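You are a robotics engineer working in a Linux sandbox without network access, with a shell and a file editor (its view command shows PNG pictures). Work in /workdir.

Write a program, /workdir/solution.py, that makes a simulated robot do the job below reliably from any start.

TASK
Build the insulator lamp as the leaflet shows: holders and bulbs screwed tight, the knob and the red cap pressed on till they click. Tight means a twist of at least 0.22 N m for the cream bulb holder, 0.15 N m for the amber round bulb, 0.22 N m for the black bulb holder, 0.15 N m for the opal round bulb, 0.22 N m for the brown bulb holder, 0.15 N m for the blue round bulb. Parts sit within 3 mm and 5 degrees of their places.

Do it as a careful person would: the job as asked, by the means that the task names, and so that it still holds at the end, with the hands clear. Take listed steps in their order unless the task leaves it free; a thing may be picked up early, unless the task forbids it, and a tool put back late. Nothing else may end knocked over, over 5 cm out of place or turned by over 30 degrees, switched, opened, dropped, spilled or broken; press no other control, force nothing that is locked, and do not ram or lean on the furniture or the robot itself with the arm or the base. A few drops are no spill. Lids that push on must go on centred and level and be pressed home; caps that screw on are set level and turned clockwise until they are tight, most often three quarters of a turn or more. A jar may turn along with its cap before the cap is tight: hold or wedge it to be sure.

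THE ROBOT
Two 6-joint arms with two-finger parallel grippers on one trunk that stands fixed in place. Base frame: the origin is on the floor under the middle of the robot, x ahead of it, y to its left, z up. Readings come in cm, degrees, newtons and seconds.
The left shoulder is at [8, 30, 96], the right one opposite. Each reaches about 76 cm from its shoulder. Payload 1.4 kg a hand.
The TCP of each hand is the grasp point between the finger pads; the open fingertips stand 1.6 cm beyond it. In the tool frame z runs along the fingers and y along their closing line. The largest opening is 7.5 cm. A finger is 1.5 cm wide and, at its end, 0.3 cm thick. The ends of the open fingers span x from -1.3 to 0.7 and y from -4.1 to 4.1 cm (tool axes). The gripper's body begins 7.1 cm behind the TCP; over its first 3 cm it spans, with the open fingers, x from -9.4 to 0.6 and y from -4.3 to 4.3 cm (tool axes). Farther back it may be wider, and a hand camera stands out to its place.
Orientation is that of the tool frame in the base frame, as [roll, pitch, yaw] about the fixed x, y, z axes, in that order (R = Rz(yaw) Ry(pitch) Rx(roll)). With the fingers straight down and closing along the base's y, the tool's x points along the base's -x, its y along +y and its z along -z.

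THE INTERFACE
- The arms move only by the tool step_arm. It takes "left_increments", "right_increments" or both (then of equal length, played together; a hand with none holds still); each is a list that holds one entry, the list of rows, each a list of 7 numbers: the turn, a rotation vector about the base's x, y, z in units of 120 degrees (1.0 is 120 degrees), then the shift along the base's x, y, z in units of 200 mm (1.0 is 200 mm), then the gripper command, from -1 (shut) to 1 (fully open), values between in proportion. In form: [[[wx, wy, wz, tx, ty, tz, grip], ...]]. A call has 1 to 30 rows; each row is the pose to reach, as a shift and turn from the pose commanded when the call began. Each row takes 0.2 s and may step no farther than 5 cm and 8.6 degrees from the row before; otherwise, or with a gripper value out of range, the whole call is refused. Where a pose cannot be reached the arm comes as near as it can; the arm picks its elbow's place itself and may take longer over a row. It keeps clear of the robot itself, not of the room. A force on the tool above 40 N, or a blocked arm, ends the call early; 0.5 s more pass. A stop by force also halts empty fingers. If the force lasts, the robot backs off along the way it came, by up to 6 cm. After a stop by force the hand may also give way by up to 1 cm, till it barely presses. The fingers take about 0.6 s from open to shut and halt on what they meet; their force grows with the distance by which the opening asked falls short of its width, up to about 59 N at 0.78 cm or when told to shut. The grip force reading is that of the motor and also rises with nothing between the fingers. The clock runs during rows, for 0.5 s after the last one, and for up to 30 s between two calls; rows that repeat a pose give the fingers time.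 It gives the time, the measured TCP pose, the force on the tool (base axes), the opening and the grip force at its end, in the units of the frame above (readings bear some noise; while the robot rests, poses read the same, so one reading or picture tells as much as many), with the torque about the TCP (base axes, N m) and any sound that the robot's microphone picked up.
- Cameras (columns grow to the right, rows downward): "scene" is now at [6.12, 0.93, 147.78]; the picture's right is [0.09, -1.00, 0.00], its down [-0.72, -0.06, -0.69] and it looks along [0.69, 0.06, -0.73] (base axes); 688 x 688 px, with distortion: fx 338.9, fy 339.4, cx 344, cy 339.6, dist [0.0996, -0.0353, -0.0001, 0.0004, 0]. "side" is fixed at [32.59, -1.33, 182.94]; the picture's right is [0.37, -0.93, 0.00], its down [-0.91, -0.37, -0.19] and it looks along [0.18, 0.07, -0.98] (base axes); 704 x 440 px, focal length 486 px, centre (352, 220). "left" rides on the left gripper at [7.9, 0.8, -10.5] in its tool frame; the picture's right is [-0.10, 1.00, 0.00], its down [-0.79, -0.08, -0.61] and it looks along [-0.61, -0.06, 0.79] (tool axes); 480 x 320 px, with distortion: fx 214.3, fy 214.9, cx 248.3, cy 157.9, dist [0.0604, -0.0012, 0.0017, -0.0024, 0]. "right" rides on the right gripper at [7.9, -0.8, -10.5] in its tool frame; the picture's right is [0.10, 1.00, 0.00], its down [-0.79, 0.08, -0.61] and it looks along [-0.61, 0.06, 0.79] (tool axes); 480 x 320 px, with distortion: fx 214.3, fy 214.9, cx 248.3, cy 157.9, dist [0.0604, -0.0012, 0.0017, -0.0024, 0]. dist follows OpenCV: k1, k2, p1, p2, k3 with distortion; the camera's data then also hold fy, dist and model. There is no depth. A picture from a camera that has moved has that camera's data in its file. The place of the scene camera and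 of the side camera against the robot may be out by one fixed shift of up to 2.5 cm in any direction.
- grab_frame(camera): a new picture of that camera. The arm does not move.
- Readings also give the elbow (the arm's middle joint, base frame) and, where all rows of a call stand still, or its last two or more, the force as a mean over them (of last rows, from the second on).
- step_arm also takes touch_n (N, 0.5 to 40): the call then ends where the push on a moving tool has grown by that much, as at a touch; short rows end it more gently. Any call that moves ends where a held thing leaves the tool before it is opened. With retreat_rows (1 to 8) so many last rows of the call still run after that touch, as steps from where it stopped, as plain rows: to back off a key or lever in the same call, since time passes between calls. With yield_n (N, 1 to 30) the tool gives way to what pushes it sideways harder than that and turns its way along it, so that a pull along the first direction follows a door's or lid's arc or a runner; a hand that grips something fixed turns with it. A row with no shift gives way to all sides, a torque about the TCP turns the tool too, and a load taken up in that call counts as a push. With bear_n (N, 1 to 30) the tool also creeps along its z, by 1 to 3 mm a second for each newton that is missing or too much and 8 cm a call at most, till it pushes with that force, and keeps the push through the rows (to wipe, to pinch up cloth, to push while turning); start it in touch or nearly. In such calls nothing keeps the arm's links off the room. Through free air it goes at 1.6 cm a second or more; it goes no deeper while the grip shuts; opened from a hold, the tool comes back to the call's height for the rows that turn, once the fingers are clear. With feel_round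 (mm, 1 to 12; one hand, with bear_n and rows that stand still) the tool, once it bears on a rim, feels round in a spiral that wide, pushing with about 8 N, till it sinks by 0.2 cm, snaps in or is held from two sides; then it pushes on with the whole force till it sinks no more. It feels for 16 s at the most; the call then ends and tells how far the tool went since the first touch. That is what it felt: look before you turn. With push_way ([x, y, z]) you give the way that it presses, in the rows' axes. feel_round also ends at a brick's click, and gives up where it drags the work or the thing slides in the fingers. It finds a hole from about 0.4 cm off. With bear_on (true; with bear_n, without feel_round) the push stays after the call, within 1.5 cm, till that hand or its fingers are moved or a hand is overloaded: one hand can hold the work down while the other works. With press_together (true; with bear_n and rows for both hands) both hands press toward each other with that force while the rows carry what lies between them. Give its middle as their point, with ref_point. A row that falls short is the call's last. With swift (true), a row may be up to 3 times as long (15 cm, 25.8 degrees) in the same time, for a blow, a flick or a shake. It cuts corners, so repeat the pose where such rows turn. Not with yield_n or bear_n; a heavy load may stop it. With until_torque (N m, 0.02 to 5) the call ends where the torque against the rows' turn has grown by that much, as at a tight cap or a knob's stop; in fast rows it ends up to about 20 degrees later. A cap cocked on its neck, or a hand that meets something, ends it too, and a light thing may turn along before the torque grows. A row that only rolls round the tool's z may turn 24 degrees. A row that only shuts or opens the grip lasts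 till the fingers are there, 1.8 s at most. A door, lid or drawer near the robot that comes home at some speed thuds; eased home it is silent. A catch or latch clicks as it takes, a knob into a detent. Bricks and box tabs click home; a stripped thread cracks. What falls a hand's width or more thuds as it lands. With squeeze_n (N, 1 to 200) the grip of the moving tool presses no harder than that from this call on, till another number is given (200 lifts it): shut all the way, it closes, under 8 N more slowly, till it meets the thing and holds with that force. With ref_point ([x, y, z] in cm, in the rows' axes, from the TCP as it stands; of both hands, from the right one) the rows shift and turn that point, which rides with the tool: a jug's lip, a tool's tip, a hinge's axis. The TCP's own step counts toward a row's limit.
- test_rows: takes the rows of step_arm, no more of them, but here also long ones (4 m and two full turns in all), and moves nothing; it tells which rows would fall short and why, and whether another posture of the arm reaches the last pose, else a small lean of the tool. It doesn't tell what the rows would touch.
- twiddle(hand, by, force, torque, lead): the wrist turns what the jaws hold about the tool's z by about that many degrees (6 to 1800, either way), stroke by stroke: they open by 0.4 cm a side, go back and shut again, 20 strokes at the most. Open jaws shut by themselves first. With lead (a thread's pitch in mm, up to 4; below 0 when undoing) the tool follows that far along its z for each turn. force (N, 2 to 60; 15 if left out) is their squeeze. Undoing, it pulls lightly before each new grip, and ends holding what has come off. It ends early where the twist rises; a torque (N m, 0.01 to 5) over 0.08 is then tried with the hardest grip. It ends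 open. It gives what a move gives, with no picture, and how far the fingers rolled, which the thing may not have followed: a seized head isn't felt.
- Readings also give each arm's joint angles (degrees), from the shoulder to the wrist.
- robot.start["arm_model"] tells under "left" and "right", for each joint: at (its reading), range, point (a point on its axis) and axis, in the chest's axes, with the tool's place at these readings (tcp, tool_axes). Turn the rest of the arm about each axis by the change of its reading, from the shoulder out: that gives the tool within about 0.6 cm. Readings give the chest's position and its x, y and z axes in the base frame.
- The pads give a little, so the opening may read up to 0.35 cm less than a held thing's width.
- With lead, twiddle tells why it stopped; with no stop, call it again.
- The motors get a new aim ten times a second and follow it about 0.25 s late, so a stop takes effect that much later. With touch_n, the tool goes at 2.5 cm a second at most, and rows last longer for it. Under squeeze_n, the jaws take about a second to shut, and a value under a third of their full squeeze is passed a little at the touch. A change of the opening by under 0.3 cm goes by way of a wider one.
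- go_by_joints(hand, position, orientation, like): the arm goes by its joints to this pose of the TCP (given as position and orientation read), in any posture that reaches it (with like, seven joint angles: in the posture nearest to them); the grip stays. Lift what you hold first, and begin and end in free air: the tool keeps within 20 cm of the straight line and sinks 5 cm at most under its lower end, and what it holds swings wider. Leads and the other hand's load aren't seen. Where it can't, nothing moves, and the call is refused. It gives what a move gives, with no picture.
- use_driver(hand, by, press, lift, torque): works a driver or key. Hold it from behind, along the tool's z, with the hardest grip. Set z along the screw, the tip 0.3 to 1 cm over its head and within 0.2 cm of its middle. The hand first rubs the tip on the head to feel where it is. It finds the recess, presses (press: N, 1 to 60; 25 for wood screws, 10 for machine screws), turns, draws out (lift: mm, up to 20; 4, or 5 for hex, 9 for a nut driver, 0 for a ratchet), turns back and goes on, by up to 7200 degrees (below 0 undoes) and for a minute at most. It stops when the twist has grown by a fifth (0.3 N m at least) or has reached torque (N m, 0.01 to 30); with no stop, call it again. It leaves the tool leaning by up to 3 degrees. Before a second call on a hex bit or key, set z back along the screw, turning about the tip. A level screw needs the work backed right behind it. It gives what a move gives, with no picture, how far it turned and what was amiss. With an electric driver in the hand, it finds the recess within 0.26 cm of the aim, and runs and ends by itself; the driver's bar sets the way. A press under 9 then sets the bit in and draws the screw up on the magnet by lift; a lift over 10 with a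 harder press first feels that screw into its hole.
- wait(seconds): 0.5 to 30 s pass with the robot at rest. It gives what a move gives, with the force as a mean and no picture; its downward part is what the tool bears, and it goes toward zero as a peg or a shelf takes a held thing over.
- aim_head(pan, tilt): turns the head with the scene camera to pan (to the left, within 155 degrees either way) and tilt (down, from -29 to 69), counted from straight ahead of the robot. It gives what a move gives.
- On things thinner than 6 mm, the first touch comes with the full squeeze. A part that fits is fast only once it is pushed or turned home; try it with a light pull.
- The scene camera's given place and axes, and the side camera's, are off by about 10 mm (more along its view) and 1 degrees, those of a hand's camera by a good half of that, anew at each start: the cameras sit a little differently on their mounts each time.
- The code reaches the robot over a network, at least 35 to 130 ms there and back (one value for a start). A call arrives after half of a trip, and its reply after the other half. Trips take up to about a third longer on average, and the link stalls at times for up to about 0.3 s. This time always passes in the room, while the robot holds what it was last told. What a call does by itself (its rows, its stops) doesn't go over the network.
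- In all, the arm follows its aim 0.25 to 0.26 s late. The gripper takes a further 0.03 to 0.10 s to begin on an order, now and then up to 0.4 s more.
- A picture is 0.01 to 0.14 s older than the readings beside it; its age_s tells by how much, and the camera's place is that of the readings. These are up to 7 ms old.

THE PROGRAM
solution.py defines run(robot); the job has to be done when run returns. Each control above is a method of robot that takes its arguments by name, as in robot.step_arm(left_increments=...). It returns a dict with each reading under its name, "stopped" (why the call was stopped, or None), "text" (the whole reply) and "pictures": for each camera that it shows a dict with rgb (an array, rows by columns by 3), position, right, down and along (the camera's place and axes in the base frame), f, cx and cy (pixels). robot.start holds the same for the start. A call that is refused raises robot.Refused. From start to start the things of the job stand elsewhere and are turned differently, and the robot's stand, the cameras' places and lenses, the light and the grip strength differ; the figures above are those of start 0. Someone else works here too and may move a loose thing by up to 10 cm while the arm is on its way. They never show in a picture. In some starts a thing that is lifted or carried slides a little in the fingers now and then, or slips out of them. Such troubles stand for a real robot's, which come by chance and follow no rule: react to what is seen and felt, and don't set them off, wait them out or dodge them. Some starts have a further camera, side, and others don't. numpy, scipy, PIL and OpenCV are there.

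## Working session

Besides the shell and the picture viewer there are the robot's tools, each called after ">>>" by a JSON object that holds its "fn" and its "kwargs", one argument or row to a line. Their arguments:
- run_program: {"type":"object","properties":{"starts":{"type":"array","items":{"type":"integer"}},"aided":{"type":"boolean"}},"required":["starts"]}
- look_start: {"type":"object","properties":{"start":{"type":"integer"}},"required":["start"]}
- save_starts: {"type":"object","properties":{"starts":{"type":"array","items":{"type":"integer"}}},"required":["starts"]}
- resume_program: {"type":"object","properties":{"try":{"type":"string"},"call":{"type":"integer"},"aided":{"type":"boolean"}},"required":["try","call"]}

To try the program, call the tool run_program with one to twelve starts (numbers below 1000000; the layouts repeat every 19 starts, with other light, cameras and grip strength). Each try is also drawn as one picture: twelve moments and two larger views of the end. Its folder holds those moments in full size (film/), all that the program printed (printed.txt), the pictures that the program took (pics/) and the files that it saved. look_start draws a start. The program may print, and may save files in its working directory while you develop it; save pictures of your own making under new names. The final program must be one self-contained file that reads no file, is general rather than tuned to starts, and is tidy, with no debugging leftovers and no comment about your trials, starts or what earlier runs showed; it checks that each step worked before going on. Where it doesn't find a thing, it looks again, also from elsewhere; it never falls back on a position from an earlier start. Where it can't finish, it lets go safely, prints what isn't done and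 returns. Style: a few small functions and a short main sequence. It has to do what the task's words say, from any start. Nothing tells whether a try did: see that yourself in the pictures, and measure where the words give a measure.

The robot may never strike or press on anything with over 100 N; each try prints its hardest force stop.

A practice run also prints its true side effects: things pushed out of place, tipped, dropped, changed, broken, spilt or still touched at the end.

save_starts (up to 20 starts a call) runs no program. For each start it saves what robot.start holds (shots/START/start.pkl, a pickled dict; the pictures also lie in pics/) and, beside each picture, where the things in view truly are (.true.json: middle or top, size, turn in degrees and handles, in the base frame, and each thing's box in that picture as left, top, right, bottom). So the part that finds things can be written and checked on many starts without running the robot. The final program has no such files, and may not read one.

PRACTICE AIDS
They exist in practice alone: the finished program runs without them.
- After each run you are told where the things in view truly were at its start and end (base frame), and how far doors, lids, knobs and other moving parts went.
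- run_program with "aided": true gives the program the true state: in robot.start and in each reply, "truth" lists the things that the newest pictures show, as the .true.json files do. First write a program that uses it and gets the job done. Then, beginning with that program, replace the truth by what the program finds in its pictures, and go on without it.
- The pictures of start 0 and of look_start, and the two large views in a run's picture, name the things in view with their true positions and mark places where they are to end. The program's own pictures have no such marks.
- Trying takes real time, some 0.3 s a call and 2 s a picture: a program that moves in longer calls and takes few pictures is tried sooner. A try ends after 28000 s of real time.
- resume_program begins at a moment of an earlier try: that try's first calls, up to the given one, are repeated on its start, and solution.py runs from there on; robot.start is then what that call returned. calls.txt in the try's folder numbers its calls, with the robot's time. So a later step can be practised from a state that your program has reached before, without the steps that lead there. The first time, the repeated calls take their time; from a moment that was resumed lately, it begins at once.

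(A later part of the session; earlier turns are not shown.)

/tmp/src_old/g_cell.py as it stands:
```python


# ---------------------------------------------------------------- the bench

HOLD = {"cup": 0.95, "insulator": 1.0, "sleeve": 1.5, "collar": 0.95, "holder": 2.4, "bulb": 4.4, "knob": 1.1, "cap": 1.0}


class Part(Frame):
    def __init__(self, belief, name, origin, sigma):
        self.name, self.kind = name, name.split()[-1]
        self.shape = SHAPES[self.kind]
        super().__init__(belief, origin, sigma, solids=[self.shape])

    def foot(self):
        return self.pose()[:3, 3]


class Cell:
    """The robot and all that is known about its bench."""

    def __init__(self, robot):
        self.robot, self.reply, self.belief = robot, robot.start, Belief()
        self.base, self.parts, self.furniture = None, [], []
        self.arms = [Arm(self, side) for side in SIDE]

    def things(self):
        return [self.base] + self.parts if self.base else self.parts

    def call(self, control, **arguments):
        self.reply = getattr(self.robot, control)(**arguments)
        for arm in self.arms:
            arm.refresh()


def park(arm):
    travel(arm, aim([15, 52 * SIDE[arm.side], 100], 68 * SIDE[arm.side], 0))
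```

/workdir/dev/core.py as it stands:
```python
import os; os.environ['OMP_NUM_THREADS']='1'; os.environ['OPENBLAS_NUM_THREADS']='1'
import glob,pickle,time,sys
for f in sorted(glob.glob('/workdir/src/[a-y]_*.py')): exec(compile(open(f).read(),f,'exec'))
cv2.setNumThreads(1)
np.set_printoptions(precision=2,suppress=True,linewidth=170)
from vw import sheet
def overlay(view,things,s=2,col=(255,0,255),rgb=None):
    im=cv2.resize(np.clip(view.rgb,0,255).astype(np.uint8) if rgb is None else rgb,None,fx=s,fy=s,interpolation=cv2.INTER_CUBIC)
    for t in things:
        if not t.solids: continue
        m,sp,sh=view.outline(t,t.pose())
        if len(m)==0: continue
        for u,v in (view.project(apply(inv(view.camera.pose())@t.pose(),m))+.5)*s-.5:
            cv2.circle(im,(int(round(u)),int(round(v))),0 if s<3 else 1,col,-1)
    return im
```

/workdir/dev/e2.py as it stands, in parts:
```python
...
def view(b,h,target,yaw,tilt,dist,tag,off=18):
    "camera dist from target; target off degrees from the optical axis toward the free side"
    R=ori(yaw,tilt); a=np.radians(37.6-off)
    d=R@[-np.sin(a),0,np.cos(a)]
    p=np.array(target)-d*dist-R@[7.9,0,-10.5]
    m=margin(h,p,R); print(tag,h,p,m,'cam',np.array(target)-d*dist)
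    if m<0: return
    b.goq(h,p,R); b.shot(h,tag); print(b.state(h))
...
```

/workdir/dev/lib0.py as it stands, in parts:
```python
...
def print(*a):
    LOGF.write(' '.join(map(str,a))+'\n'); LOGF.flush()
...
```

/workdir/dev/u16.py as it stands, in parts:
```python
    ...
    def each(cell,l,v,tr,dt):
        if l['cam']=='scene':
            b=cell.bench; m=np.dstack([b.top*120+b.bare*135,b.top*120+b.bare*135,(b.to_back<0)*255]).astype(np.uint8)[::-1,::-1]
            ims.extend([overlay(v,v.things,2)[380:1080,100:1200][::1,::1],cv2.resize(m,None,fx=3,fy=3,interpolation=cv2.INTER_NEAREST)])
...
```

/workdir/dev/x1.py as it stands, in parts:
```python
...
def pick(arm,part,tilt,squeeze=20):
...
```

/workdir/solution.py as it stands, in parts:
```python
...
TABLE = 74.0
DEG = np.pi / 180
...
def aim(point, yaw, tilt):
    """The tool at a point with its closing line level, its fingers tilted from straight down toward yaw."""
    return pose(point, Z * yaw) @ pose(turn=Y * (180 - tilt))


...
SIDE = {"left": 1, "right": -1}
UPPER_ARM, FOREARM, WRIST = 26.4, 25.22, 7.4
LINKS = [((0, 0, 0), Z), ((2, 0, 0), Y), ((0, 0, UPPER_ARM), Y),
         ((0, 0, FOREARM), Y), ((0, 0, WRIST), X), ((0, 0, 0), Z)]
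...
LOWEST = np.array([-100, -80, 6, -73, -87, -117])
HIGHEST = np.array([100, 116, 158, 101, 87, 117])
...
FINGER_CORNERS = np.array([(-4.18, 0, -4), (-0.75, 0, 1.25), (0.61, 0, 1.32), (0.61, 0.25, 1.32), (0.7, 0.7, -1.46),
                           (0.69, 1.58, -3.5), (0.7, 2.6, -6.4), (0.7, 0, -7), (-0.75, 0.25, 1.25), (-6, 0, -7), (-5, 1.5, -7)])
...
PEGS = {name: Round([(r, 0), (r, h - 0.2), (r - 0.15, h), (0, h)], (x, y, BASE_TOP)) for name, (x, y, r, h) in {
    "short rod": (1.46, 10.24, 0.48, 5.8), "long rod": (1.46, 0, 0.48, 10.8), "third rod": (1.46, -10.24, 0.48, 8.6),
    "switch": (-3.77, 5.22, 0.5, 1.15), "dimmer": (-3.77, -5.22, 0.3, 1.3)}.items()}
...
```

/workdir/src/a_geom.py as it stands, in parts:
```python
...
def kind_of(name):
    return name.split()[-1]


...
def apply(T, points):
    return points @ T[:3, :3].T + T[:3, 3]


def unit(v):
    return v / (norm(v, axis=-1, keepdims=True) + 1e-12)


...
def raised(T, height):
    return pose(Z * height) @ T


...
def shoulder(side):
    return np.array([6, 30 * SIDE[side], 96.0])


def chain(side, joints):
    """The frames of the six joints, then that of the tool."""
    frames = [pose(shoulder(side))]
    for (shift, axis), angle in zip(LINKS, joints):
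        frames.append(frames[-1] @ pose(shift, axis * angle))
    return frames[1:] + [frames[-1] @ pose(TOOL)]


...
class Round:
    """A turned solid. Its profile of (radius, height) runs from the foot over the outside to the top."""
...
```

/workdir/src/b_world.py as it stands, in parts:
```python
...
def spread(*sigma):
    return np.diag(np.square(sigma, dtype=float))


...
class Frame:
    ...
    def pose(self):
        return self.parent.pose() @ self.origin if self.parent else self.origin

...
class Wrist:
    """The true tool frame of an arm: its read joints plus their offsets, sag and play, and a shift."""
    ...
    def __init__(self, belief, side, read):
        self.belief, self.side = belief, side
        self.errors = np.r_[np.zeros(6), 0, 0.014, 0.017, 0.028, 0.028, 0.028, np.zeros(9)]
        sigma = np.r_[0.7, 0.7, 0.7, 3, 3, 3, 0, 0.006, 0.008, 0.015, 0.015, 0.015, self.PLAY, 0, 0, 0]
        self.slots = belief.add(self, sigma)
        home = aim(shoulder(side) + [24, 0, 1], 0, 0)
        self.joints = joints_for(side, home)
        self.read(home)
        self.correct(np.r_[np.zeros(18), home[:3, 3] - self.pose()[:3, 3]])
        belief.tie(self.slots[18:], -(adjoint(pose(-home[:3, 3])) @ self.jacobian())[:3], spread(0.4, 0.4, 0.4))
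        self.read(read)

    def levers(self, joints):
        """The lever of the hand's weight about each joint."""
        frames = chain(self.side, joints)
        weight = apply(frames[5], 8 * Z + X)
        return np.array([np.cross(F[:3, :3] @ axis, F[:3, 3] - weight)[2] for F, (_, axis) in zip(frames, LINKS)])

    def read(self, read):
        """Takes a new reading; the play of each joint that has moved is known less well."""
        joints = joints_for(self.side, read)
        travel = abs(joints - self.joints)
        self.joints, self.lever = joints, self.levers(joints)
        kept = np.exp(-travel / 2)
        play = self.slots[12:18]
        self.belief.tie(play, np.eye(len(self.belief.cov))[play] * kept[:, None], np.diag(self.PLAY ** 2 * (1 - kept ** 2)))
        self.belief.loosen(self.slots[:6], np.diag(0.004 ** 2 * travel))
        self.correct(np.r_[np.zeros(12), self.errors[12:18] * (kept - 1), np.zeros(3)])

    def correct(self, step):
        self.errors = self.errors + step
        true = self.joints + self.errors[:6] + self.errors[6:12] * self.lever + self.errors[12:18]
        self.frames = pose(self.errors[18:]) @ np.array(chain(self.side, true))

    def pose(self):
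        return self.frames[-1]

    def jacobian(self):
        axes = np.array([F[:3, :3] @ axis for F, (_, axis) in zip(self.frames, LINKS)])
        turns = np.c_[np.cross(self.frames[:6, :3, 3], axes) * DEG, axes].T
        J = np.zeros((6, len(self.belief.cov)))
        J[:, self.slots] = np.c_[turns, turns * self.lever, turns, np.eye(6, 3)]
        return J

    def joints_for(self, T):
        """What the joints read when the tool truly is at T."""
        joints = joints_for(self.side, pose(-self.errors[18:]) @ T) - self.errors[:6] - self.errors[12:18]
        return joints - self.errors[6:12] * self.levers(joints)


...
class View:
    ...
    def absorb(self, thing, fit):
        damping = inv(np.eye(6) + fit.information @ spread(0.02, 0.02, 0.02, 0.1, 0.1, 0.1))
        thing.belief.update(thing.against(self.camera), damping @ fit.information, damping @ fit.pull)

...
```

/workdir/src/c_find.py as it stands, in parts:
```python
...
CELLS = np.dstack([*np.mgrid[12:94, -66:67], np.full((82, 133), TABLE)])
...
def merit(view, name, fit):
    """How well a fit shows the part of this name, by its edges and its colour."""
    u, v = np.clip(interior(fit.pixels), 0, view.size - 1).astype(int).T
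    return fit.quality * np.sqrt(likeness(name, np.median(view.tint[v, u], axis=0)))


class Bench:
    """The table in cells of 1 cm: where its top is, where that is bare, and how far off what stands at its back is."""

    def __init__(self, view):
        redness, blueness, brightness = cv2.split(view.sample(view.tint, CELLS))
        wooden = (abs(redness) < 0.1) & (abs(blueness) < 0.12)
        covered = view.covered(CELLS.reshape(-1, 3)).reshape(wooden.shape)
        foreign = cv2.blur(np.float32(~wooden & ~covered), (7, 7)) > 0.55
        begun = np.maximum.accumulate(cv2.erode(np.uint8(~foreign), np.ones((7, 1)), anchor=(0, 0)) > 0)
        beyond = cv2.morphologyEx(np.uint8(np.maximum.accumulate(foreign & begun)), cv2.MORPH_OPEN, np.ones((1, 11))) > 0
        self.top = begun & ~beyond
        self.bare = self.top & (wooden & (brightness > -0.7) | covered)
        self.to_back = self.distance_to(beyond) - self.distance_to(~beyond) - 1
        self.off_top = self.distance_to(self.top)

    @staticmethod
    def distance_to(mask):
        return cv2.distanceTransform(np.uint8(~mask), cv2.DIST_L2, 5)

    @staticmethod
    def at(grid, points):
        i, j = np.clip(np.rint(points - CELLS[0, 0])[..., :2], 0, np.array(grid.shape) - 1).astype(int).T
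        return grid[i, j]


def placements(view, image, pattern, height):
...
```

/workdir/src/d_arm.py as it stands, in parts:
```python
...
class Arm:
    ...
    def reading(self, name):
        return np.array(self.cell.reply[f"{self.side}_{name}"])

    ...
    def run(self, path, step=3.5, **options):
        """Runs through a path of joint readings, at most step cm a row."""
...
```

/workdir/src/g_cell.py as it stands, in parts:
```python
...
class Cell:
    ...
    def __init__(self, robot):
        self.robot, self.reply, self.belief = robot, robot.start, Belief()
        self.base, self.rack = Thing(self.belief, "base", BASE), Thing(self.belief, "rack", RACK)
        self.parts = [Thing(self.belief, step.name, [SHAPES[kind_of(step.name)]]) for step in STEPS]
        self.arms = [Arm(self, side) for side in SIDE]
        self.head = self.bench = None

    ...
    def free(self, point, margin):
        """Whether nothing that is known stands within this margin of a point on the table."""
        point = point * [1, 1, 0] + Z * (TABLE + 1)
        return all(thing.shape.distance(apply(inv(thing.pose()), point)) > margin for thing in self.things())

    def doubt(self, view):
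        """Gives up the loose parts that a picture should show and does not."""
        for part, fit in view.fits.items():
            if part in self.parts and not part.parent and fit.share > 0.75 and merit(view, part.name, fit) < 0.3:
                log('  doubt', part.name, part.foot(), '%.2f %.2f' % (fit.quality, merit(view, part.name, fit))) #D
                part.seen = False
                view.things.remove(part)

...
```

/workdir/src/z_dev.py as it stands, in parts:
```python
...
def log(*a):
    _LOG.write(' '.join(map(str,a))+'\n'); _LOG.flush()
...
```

View /workdir/v/a.png

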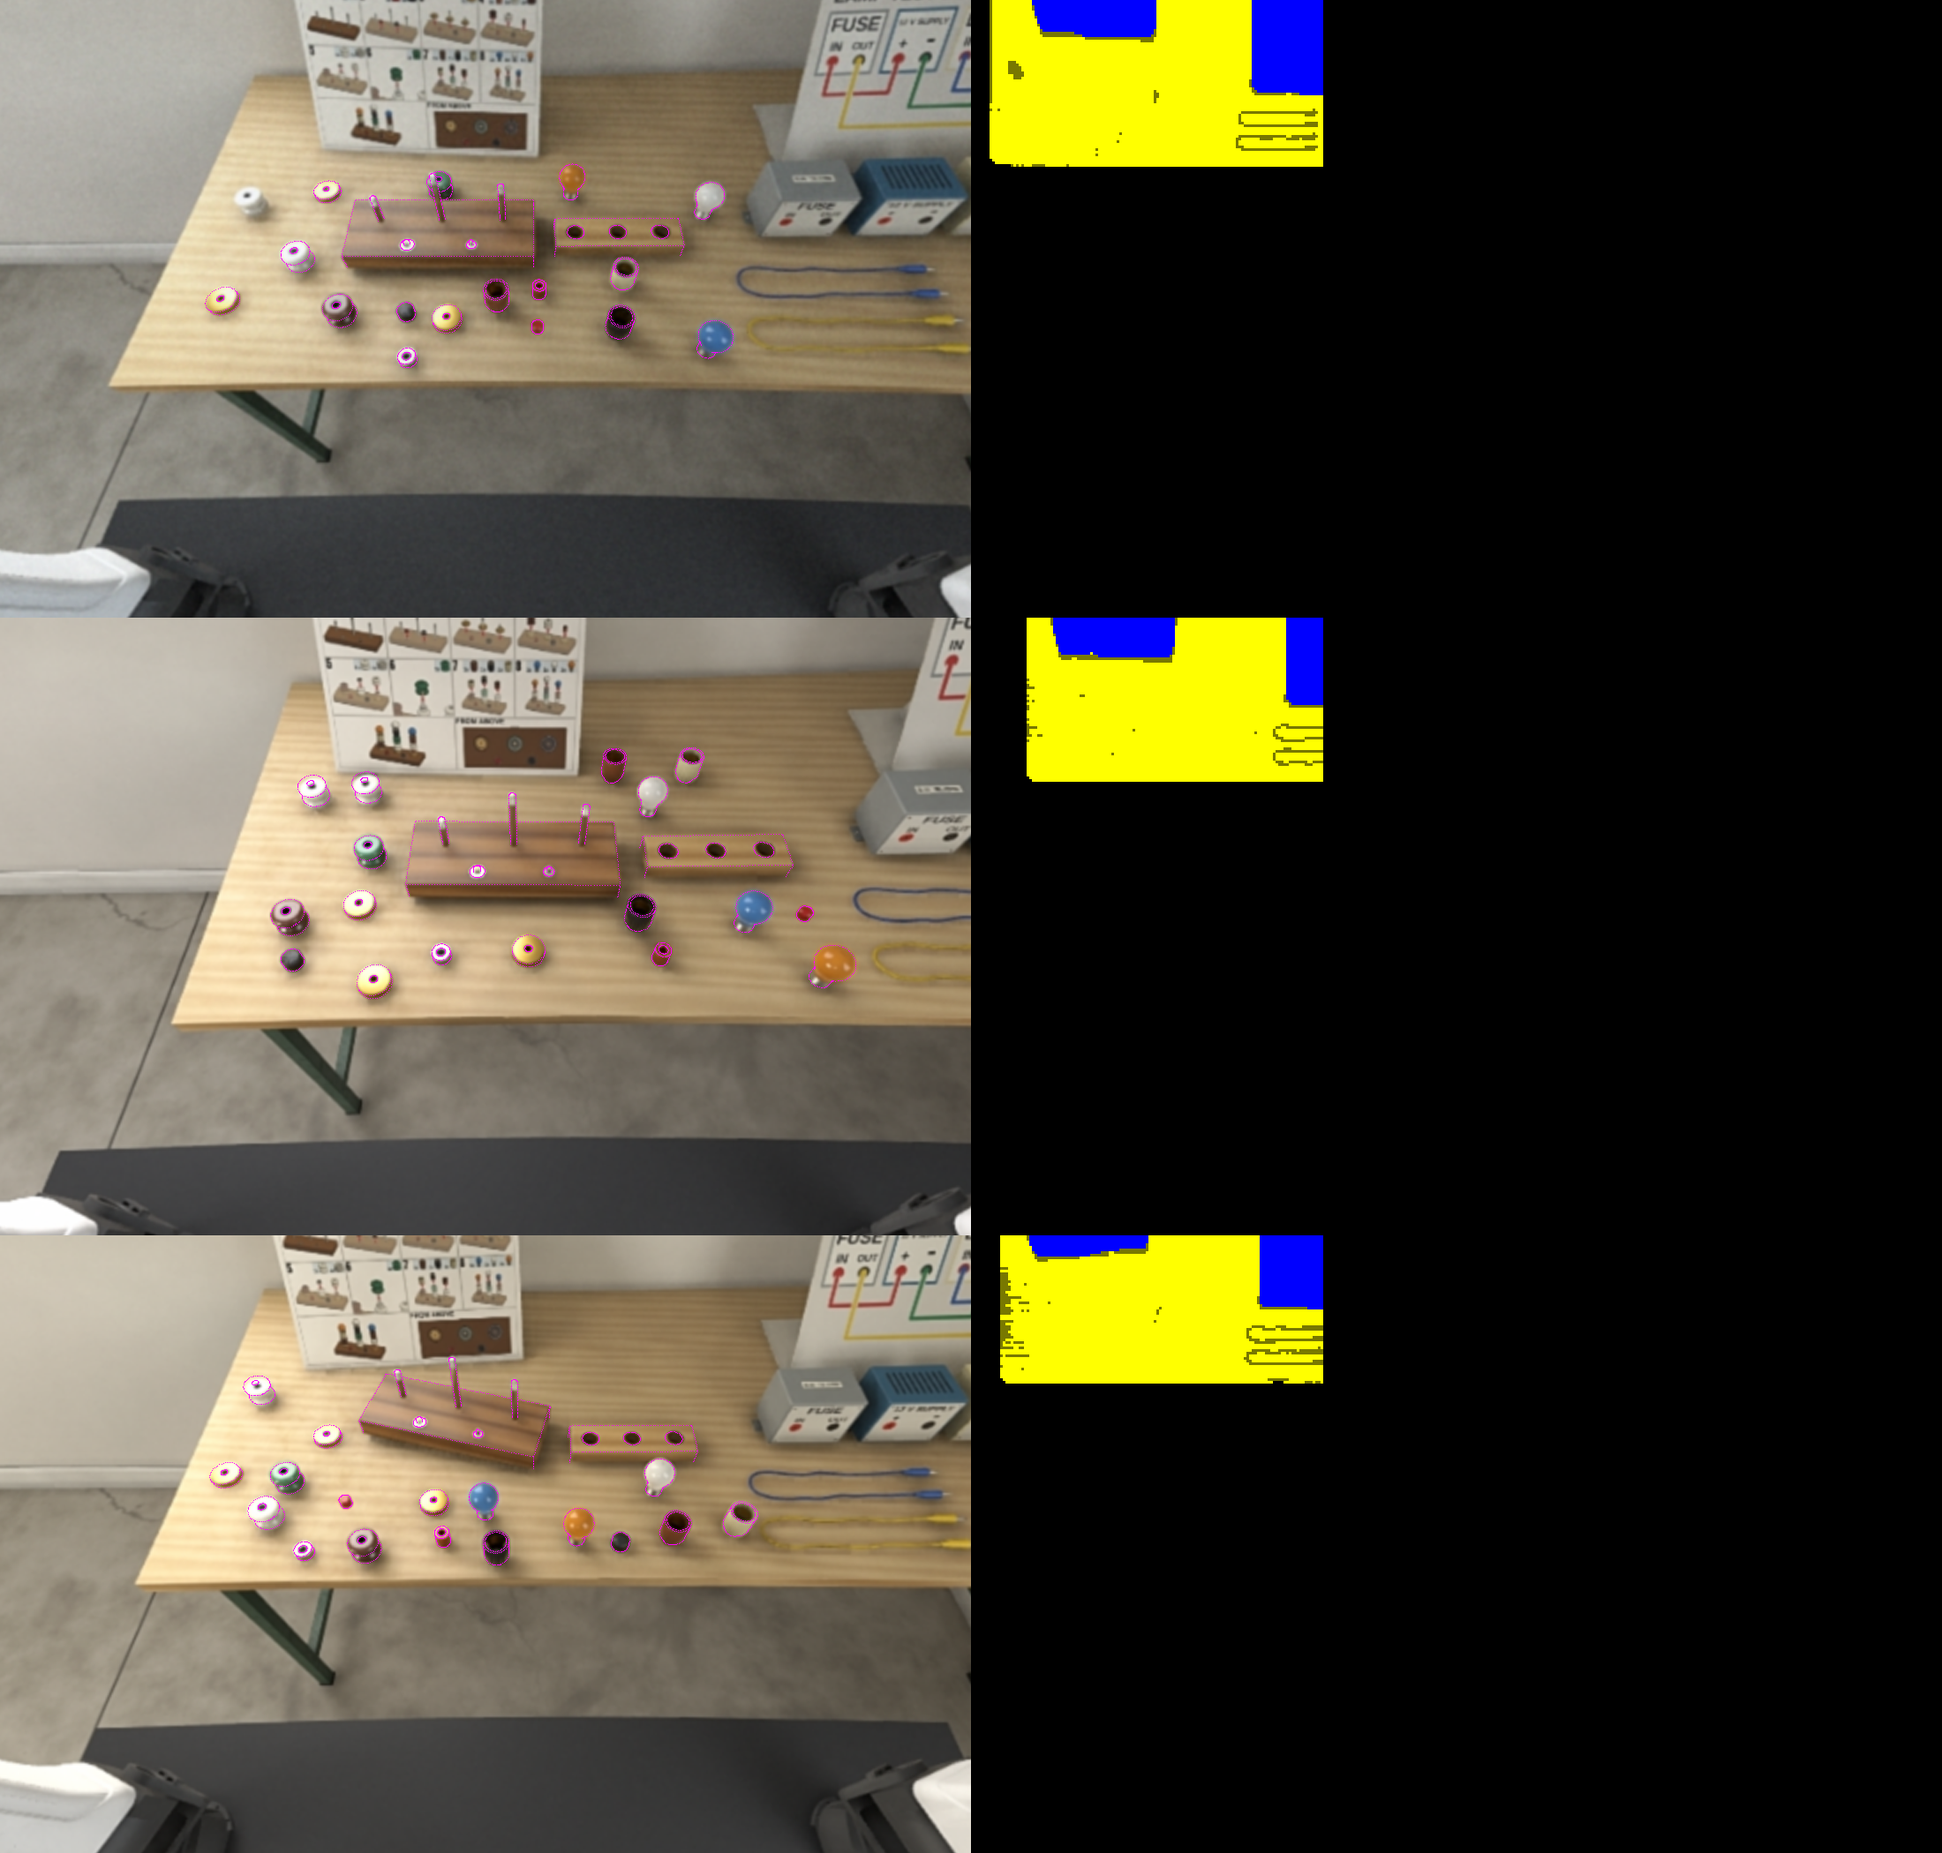

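```bash
cd /workdir && python - <<'E'
p='src/c_find.py'; s=open(p).read()
s=s.replace('''        self.top = begun & ~beyond
''','''        self.top = np.pad((begun & ~beyond)[3:-3, 3:-3], 3)
''')
open(p,'w').write(s)
p='src/b_world.py'; s=open(p).read()
s=s.replace('''        damping = inv(np.eye(6) + fit.information @ spread(0.02, 0.02, 0.02, 0.1, 0.1, 0.1))
''','''        bias = 0.0018 * norm(thing.pose()[:3, 3] - self.camera.pose()[:3, 3])
        damping = inv(np.eye(6) + fit.information @ spread(bias, bias, bias, 0.1, 0.1, 0.1))
''')
open(p,'w').write(s)
p='src/g_cell.py'; s=open(p).read()
s=s.replace("and fit.share > 0.75 and merit(view, part.name, fit) < 0.3:","and fit.share > 0.75 and not shows(view, part):")
open(p,'w').write(s)
p='src/c_find.py'; s=open(p).read()
s=s.replace('''class Bench:''','''def shows(view, part):
    fit = view.fits.get(part)
    return bool(fit) and fit.quality > 0.37 and merit(view, part.name, fit) > 0.2


class Bench:''')
open(p,'w').write(s)
E
cat > src/e_plan.py <<'E'


# ---------------------------------------------------------------- room for the hands

def cloud(corners, spacing):
    """Points on all lines between the corners of a solid."""
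    corners = np.array(corners, float)
    points = np.vstack([np.linspace(a, b, int(norm(a - b) / spacing) + 2) for a in corners for b in corners])
    return points[np.unique(np.rint(points / spacing), axis=0, return_index=True)[1]]


def balls(points, radius):
    return np.c_[points, np.full(len(points), radius)]


FINGER = balls(np.vstack([FINGER_CORNERS, cloud(FINGER_CORNERS, 1.0)]), 0)
PALM = np.vstack([
    balls(cloud([(x, y, z) for x in (-8.6, -0.2) for y in (-3.7, 3.7) for z in (-7.9, -9.5)], 1.7), 1.0),
    balls([(-4.4, 0, -12), (-4.4, 0, -16)], 4.2),
    balls([(2.5, 0, -11), (5.5, 0, -11.5), (8.4, -0.8, -11.2), (8.4, 0.8, -11.2)], 1.7)])
OWN_BODY = [0, 0, 1, 0, 16.5, 41, 2, 88.5]


def hand_balls(opening):
    one = FINGER + [0, opening / 2, 0, 0]
    return np.vstack([one, one * [1, -1, 1, 1], PALM])


def footprint(thing, solid):
    """An upright rounded box round a solid: x, y, its heading's cosine and sine, half sizes, rounding and top."""
    T = thing.pose()
    if isinstance(solid, Block):
        return [*apply(T, solid.centre)[:2], *T[:2, 0], *solid.half[:2], 0, T[2, 3] + solid.centre[2] + solid.half[2]]
    centre, axis = apply(T, solid.centre), T[:3, 2]
    lean = norm(axis[:2])
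    return [*centre[:2], *unit(axis[:2] + 1e-6), lean * solid.height / 2, 0, solid.radius,
            centre[2] + abs(axis[2]) * solid.height / 2 + lean * solid.radius]


class Room:
    """The things that an arm has to keep clear of."""

    def __init__(self, cell, leave_out=None):
        things = [thing for thing in [cell.base, cell.rack] + cell.parts if thing is not leave_out]
        self.boxes = np.array([OWN_BODY] + [footprint(thing, solid) for thing in things for solid in thing.solids])
        self.bench = cell.bench

    def gaps(self, spheres):
        """The least gap between these spheres and each thing, the table and what leans at its back."""
        x, y, z, radius = spheres.T
        boxes = self.boxes[self.boxes[:, 7] > (z - radius).min() - 3]
        cx, cy, c, s, a, b, rounding, top = boxes.T[..., None]
        along, across = abs((x - cx) * c + (y - cy) * s) - a, abs((y - cy) * c - (x - cx) * s) - b
        aside = np.hypot(np.maximum(along, 0), np.maximum(across, 0)) + np.minimum(np.maximum(along, across), 0) - rounding
        back = np.maximum(self.bench.at(self.bench.to_back, spheres[:, :3]) + 0.25 * np.maximum(z - TABLE - 8, 0), z - TABLE - 30)
        return np.r_[(np.maximum(aside, z - top) - radius).min(1), (z - radius).min() - TABLE, (back - radius).min()]

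    def arm_gaps(self, arm, tool, joints, hand):
        """The gaps round an arm with the spheres hand on its tool."""
        heading, upper, elbow = joints[:3] * DEG
        lengths = np.linspace(0, FOREARM, 6)
        out, up = (UPPER_ARM * f(upper) + lengths * f(upper + elbow) for f in (np.sin, np.cos))
        forearm = shoulder(arm.side) + np.c_[np.outer(out + 2, [np.cos(heading), np.sin(heading)]), up]
        return self.gaps(np.vstack([np.c_[apply(tool, hand[:, :3]), hand[:, 3]], balls(forearm, 4.2)]))

    def costs(self, arm, tools, opening, lift):
        """How awkward it is to come down to each of these poses; infinite if it is out of reach or touches something."""
        joints = arm.wrist.joints_for(np.array([tools, raised(tools, lift)]))
        spare = np.minimum(joints - LOWEST, HIGHEST - joints).min(axis=(0, 2))
        costs, hand = np.full(len(tools), np.inf), hand_balls(opening)
        for k in np.nonzero((spare > 1) & (abs(tools[:, 2, 1]) < 0.15))[0]:
            gaps = self.arm_gaps(arm, raised(tools[k], 0.5), joints[0, k], hand)
            if gaps.min() > 0.3:
                costs[k] = 3 * np.exp(-spare[k] / 6) + 4 * np.exp(-np.square(gaps / 0.9)).sum() + norm(joints[0, k, 4:]) / 200
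        for T in arm.shunned:
            costs += 3 * np.exp(-np.square(norm((tools - T)[:, :3] @ [0, 0, -12, 1], axis=1) / 6))
        return costs


def travel(arm, target):
    """Takes the arm to a pose, over all that is in the way."""
    room, hand = Room(arm.cell, arm.held), hand_balls(max(arm.opening, arm.reading("width")))
    if arm.held:
        rim = Round.SPOKES[::6] * arm.held.shape.radius
        hand = np.vstack([hand, balls(apply(arm.held.origin, np.vstack([rim, rim + Z * arm.held.shape.height, [0, 0, 0]])), 0)])

    def gap(path):
        return min(room.arm_gaps(arm, arm.wrist.frames_for(joints)[-1], joints, hand).min()
                   for a, b in zip(path, path[1:]) for joints in np.linspace(a, b, int(abs(b - a).max() / 2.5) + 2))

    def via(T, height, inward):
        way = (shoulder(arm.side) - T[:3, 3]) * [1, 1, 0]
        shift = unit(way) * np.clip(norm(way) - 32, 0, inward) + Z * max(height - T[2, 3], 0)
        return np.clip(arm.wrist.joints_for(pose(shift) @ T), LOWEST, HIGHEST)

    start, end = arm.wrist.joints, arm.wrist.joints_for(target)
    wanted = min(2.5, 0.8 * gap([start, start]), 0.8 * gap([end, end]))
    best = -np.inf, None
    for height, inward in [(0, 0), (12, 0), (16, 0), (20, 0), (16, 8), (24, 0), (22, 8), (29, 0), (28, 8), (34, 5), (34, 15)]:
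        path = [start, via(arm.pose(), TABLE + height, inward), via(target, TABLE + height, inward), end]
        best = max(best, (min(gap(path), gap(path[1:3]) - (height > 0)), path), key=lambda each: each[0])
        if best[0] >= wanted:
            break
    if best[0] < wanted: log('  tight travel %.1f of %.1f' % (best[0], wanted)) #D
    arm.run(best[1][1:])


# ---------------------------------------------------------------- choosing holds

HOLD = {"cup": 0.95, "insulator": 1.0, "sleeve": 1.5, "collar": 0.95, "holder": 2.4, "bulb": 4.6, "knob": 1.1, "cap": 1.0}
SCREWED = {"holder": 1620, "bulb": 860}
PAD = np.array([0.2, 0, 1.0])
HOVER = 6
SPINS = np.array([pose(turn=-Z * angle) for angle in range(0, 360, 10)])
Hold = namedtuple("Hold", "cost arm grip")


def grips(kind):
    """Poses of the tool against a part, from steep to flat."""
    return {tilt: aim(Z * HOLD[kind], 0, tilt) @ pose(-PAD) for tilt in range(-20, 81, 10)}


def opening_for(part, play=0.6):
    return 2 * (part.shape.radius + play)


def best_hold(room, arm, part, at, grip, lift=HOVER, sweep=0):
    """The best way round for a grip on a part that is at a pose and is to be turned clockwise by sweep."""
    costs = room.costs(arm, at @ SPINS @ grip, opening_for(part), lift)
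    costs = np.mean([np.roll(costs, -k) for k in range(sweep // 10 + 1)], axis=0)
    return Hold(costs.min(), arm, SPINS[costs.argmin()] @ grip)


def seat_of(cell, step):
    return cell.base.pose() @ pose(PEGS[step.peg].at + Z * step.seat)


def entry_of(step):
    """How far above its seat a part meets its peg."""
    return 2.8 if kind_of(step.name) == "bulb" else PEGS[step.peg].height - step.seat


def seat_hold(room, arm, part, step, grip):
    return best_hold(room, arm, part, seat_of(arm.cell, step), grip, entry_of(step) + 3, 40 * (part.kind in SCREWED))


def free_spots(cell, near):
    """Poses on the bare table with room all round, the handiest first."""
    bench = cell.bench
    spots = CELLS[::2, ::2][bench.distance_to(~bench.bare)[::2, ::2] > 4]
    reach = np.max([norm(spots - shoulder(side) * [1, 1, 0] - Z * TABLE, axis=1) for side in SIDE], axis=0)
    chosen = []
    for spot in spots[np.argsort(np.maximum(reach, 50) + 0.05 * norm(spots - near, axis=1))]:
        if len(chosen) < 10 and spot[0] > 28 and all(norm(spot - other) > 4 for other in chosen) and cell.free(spot, 4):
            chosen.append(spot)
    return [pose(spot) for spot in chosen]


def plan_fetch(cell, step, part):
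    """The cost and the hold for picking a part up, and the spot where it must change hands or grips, if any."""
    room = Room(cell, part)
    ways = [(arm, grip, abs(tilt - 30) / 60) for arm in cell.arms for tilt, grip in grips(part.kind).items()]
    picks = [best_hold(room, arm, part, part.pose(), grip) for arm, grip, _ in ways]
    fetch = np.array([pick.cost + extra / 3 for pick, (_, _, extra) in zip(picks, ways)])
    place = np.array([seat_hold(room, arm, part, step, grip).cost + extra for arm, grip, extra in ways])
    best = (fetch + place).min(), picks[(fetch + place).argmin()], None
    for spot in free_spots(cell, seat_of(cell, step)[:3, 3]):
        if best[0] > fetch.min() + place.min() + 3:
            there = np.array([best_hold(room, arm, part, spot, grip).cost if min(a, b) < np.inf else np.inf
                              for (arm, grip, _), a, b in zip(ways, fetch, place)])
            best = min(best, ((fetch + there).min() + (there + place).min() + 2, picks[(fetch + there).argmin()], spot), key=lambda each: each[0])
    return best


def plan_stroke(cell, part):
    """The hold from which a part on its peg can be turned far and safely, and that angle."""
    room, best = Room(cell, part), (np.inf, None, 0)
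    for arm in cell.arms:
        for tilt, grip in grips(part.kind).items():
            costs = room.costs(arm, part.pose() @ SPINS @ grip, opening_for(part), 3)
            for sweep in range(30, 151, 10):
                window = np.array([np.roll(costs, -k) for k in range(sweep // 10 + 1)])
                totals = window.mean(0) + 0.3 * window.max(0) + 250 / sweep + abs(tilt - 35) / 100 + 0.2 * (arm is not cell.busy)
                if totals.min() < best[0]:
                    best = totals.min(), Hold(totals.min(), arm, SPINS[totals.argmin()] @ grip), sweep
    return best[1:]
E
python - <<'E'
p='/workdir/src/b_world.py'; s=open(p).read()
old=s[s.index('    def levers(self, joints):'):s.index('    def read(self, read):')]
s=s.replace(old,'''    @staticmethod
    def levers(joints):
        """The lever of the hand's weight about each joint."""
        _, upper, elbow, wrist, side, _ = np.moveaxis(joints * DEG, -1, 0)
        pitch = upper + elbow + wrist
        hand = (WRIST + 8 * np.cos(side)) * np.sin(pitch) + np.cos(pitch)
        forearm = hand + FOREARM * np.sin(upper + elbow)
        return np.stack([0 * hand, forearm + UPPER_ARM * np.sin(upper), forearm, hand, -8 * np.sin(side) * -np.cos(pitch), 0 * hand], -1)

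''')
s=s.replace('''        self.joints, self.lever = joints, self.levers(joints)
''','''        self.joints = joints
''')
s=s.replace('''        true = self.joints + self.errors[:6] + self.errors[6:12] * self.lever + self.errors[12:18]
        self.frames = pose(self.errors[18:]) @ np.array(chain(self.side, true))
''','''        self.frames = self.frames_for(self.joints)

    def frames_for(self, joints):
        true = joints + self.errors[:6] + self.errors[6:12] * self.levers(joints) + self.errors[12:18]
        return pose(self.errors[18:]) @ np.array(chain(self.side, true))
''')
s=s.replace('turns * self.lever, turns','turns * self.levers(self.joints), turns')
open(p,'w').write(s)
p='/workdir/src/g_cell.py'; s=open(p).read()
s=s.replace('self.head = self.bench = None','self.head = self.bench = self.busy = None')
open(p,'w').write(s)
E
cd dev; cat > /tmp/t.py <<'E'
import sys; sys.path.insert(0,'/workdir/dev')
from core import *
def old(joints):
    frames = chain('left', joints)
    weight = apply(frames[5], 8 * Z + X)
    return np.array([np.cross(F[:3, :3] @ axis, F[:3, 3] - weight)[2] for F, (_, axis) in zip(frames, LINKS)])
for q in ([0,20,90,40,0,0],[20,50,60,10,40,-50],[-30,10,100,70,-50,60],[-30,60,40,20,-70,80]):
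    q=np.array(q,float); print(old(q),Wrist.levers(q))
E
python /tmp/t.py
```

```text
[ 0.   39.56 30.53  6.83  0.    0.  ] [ 0.   39.56 30.53  6.83 -0.    0.  ]
[ 0.   54.89 34.67 10.97 -2.86  0.87] [ 0.   55.14 34.91 11.22 -2.57  0.  ]
[ 0.   27.78 23.2  -0.5   6.69 -0.38] [-0.   27.28 22.7  -1.    6.13 -0.  ]
[ 0.   55.59 32.73  7.89  3.93 -0.93] [ 0.   55.98 33.12  8.28  3.76  0.  ]
```

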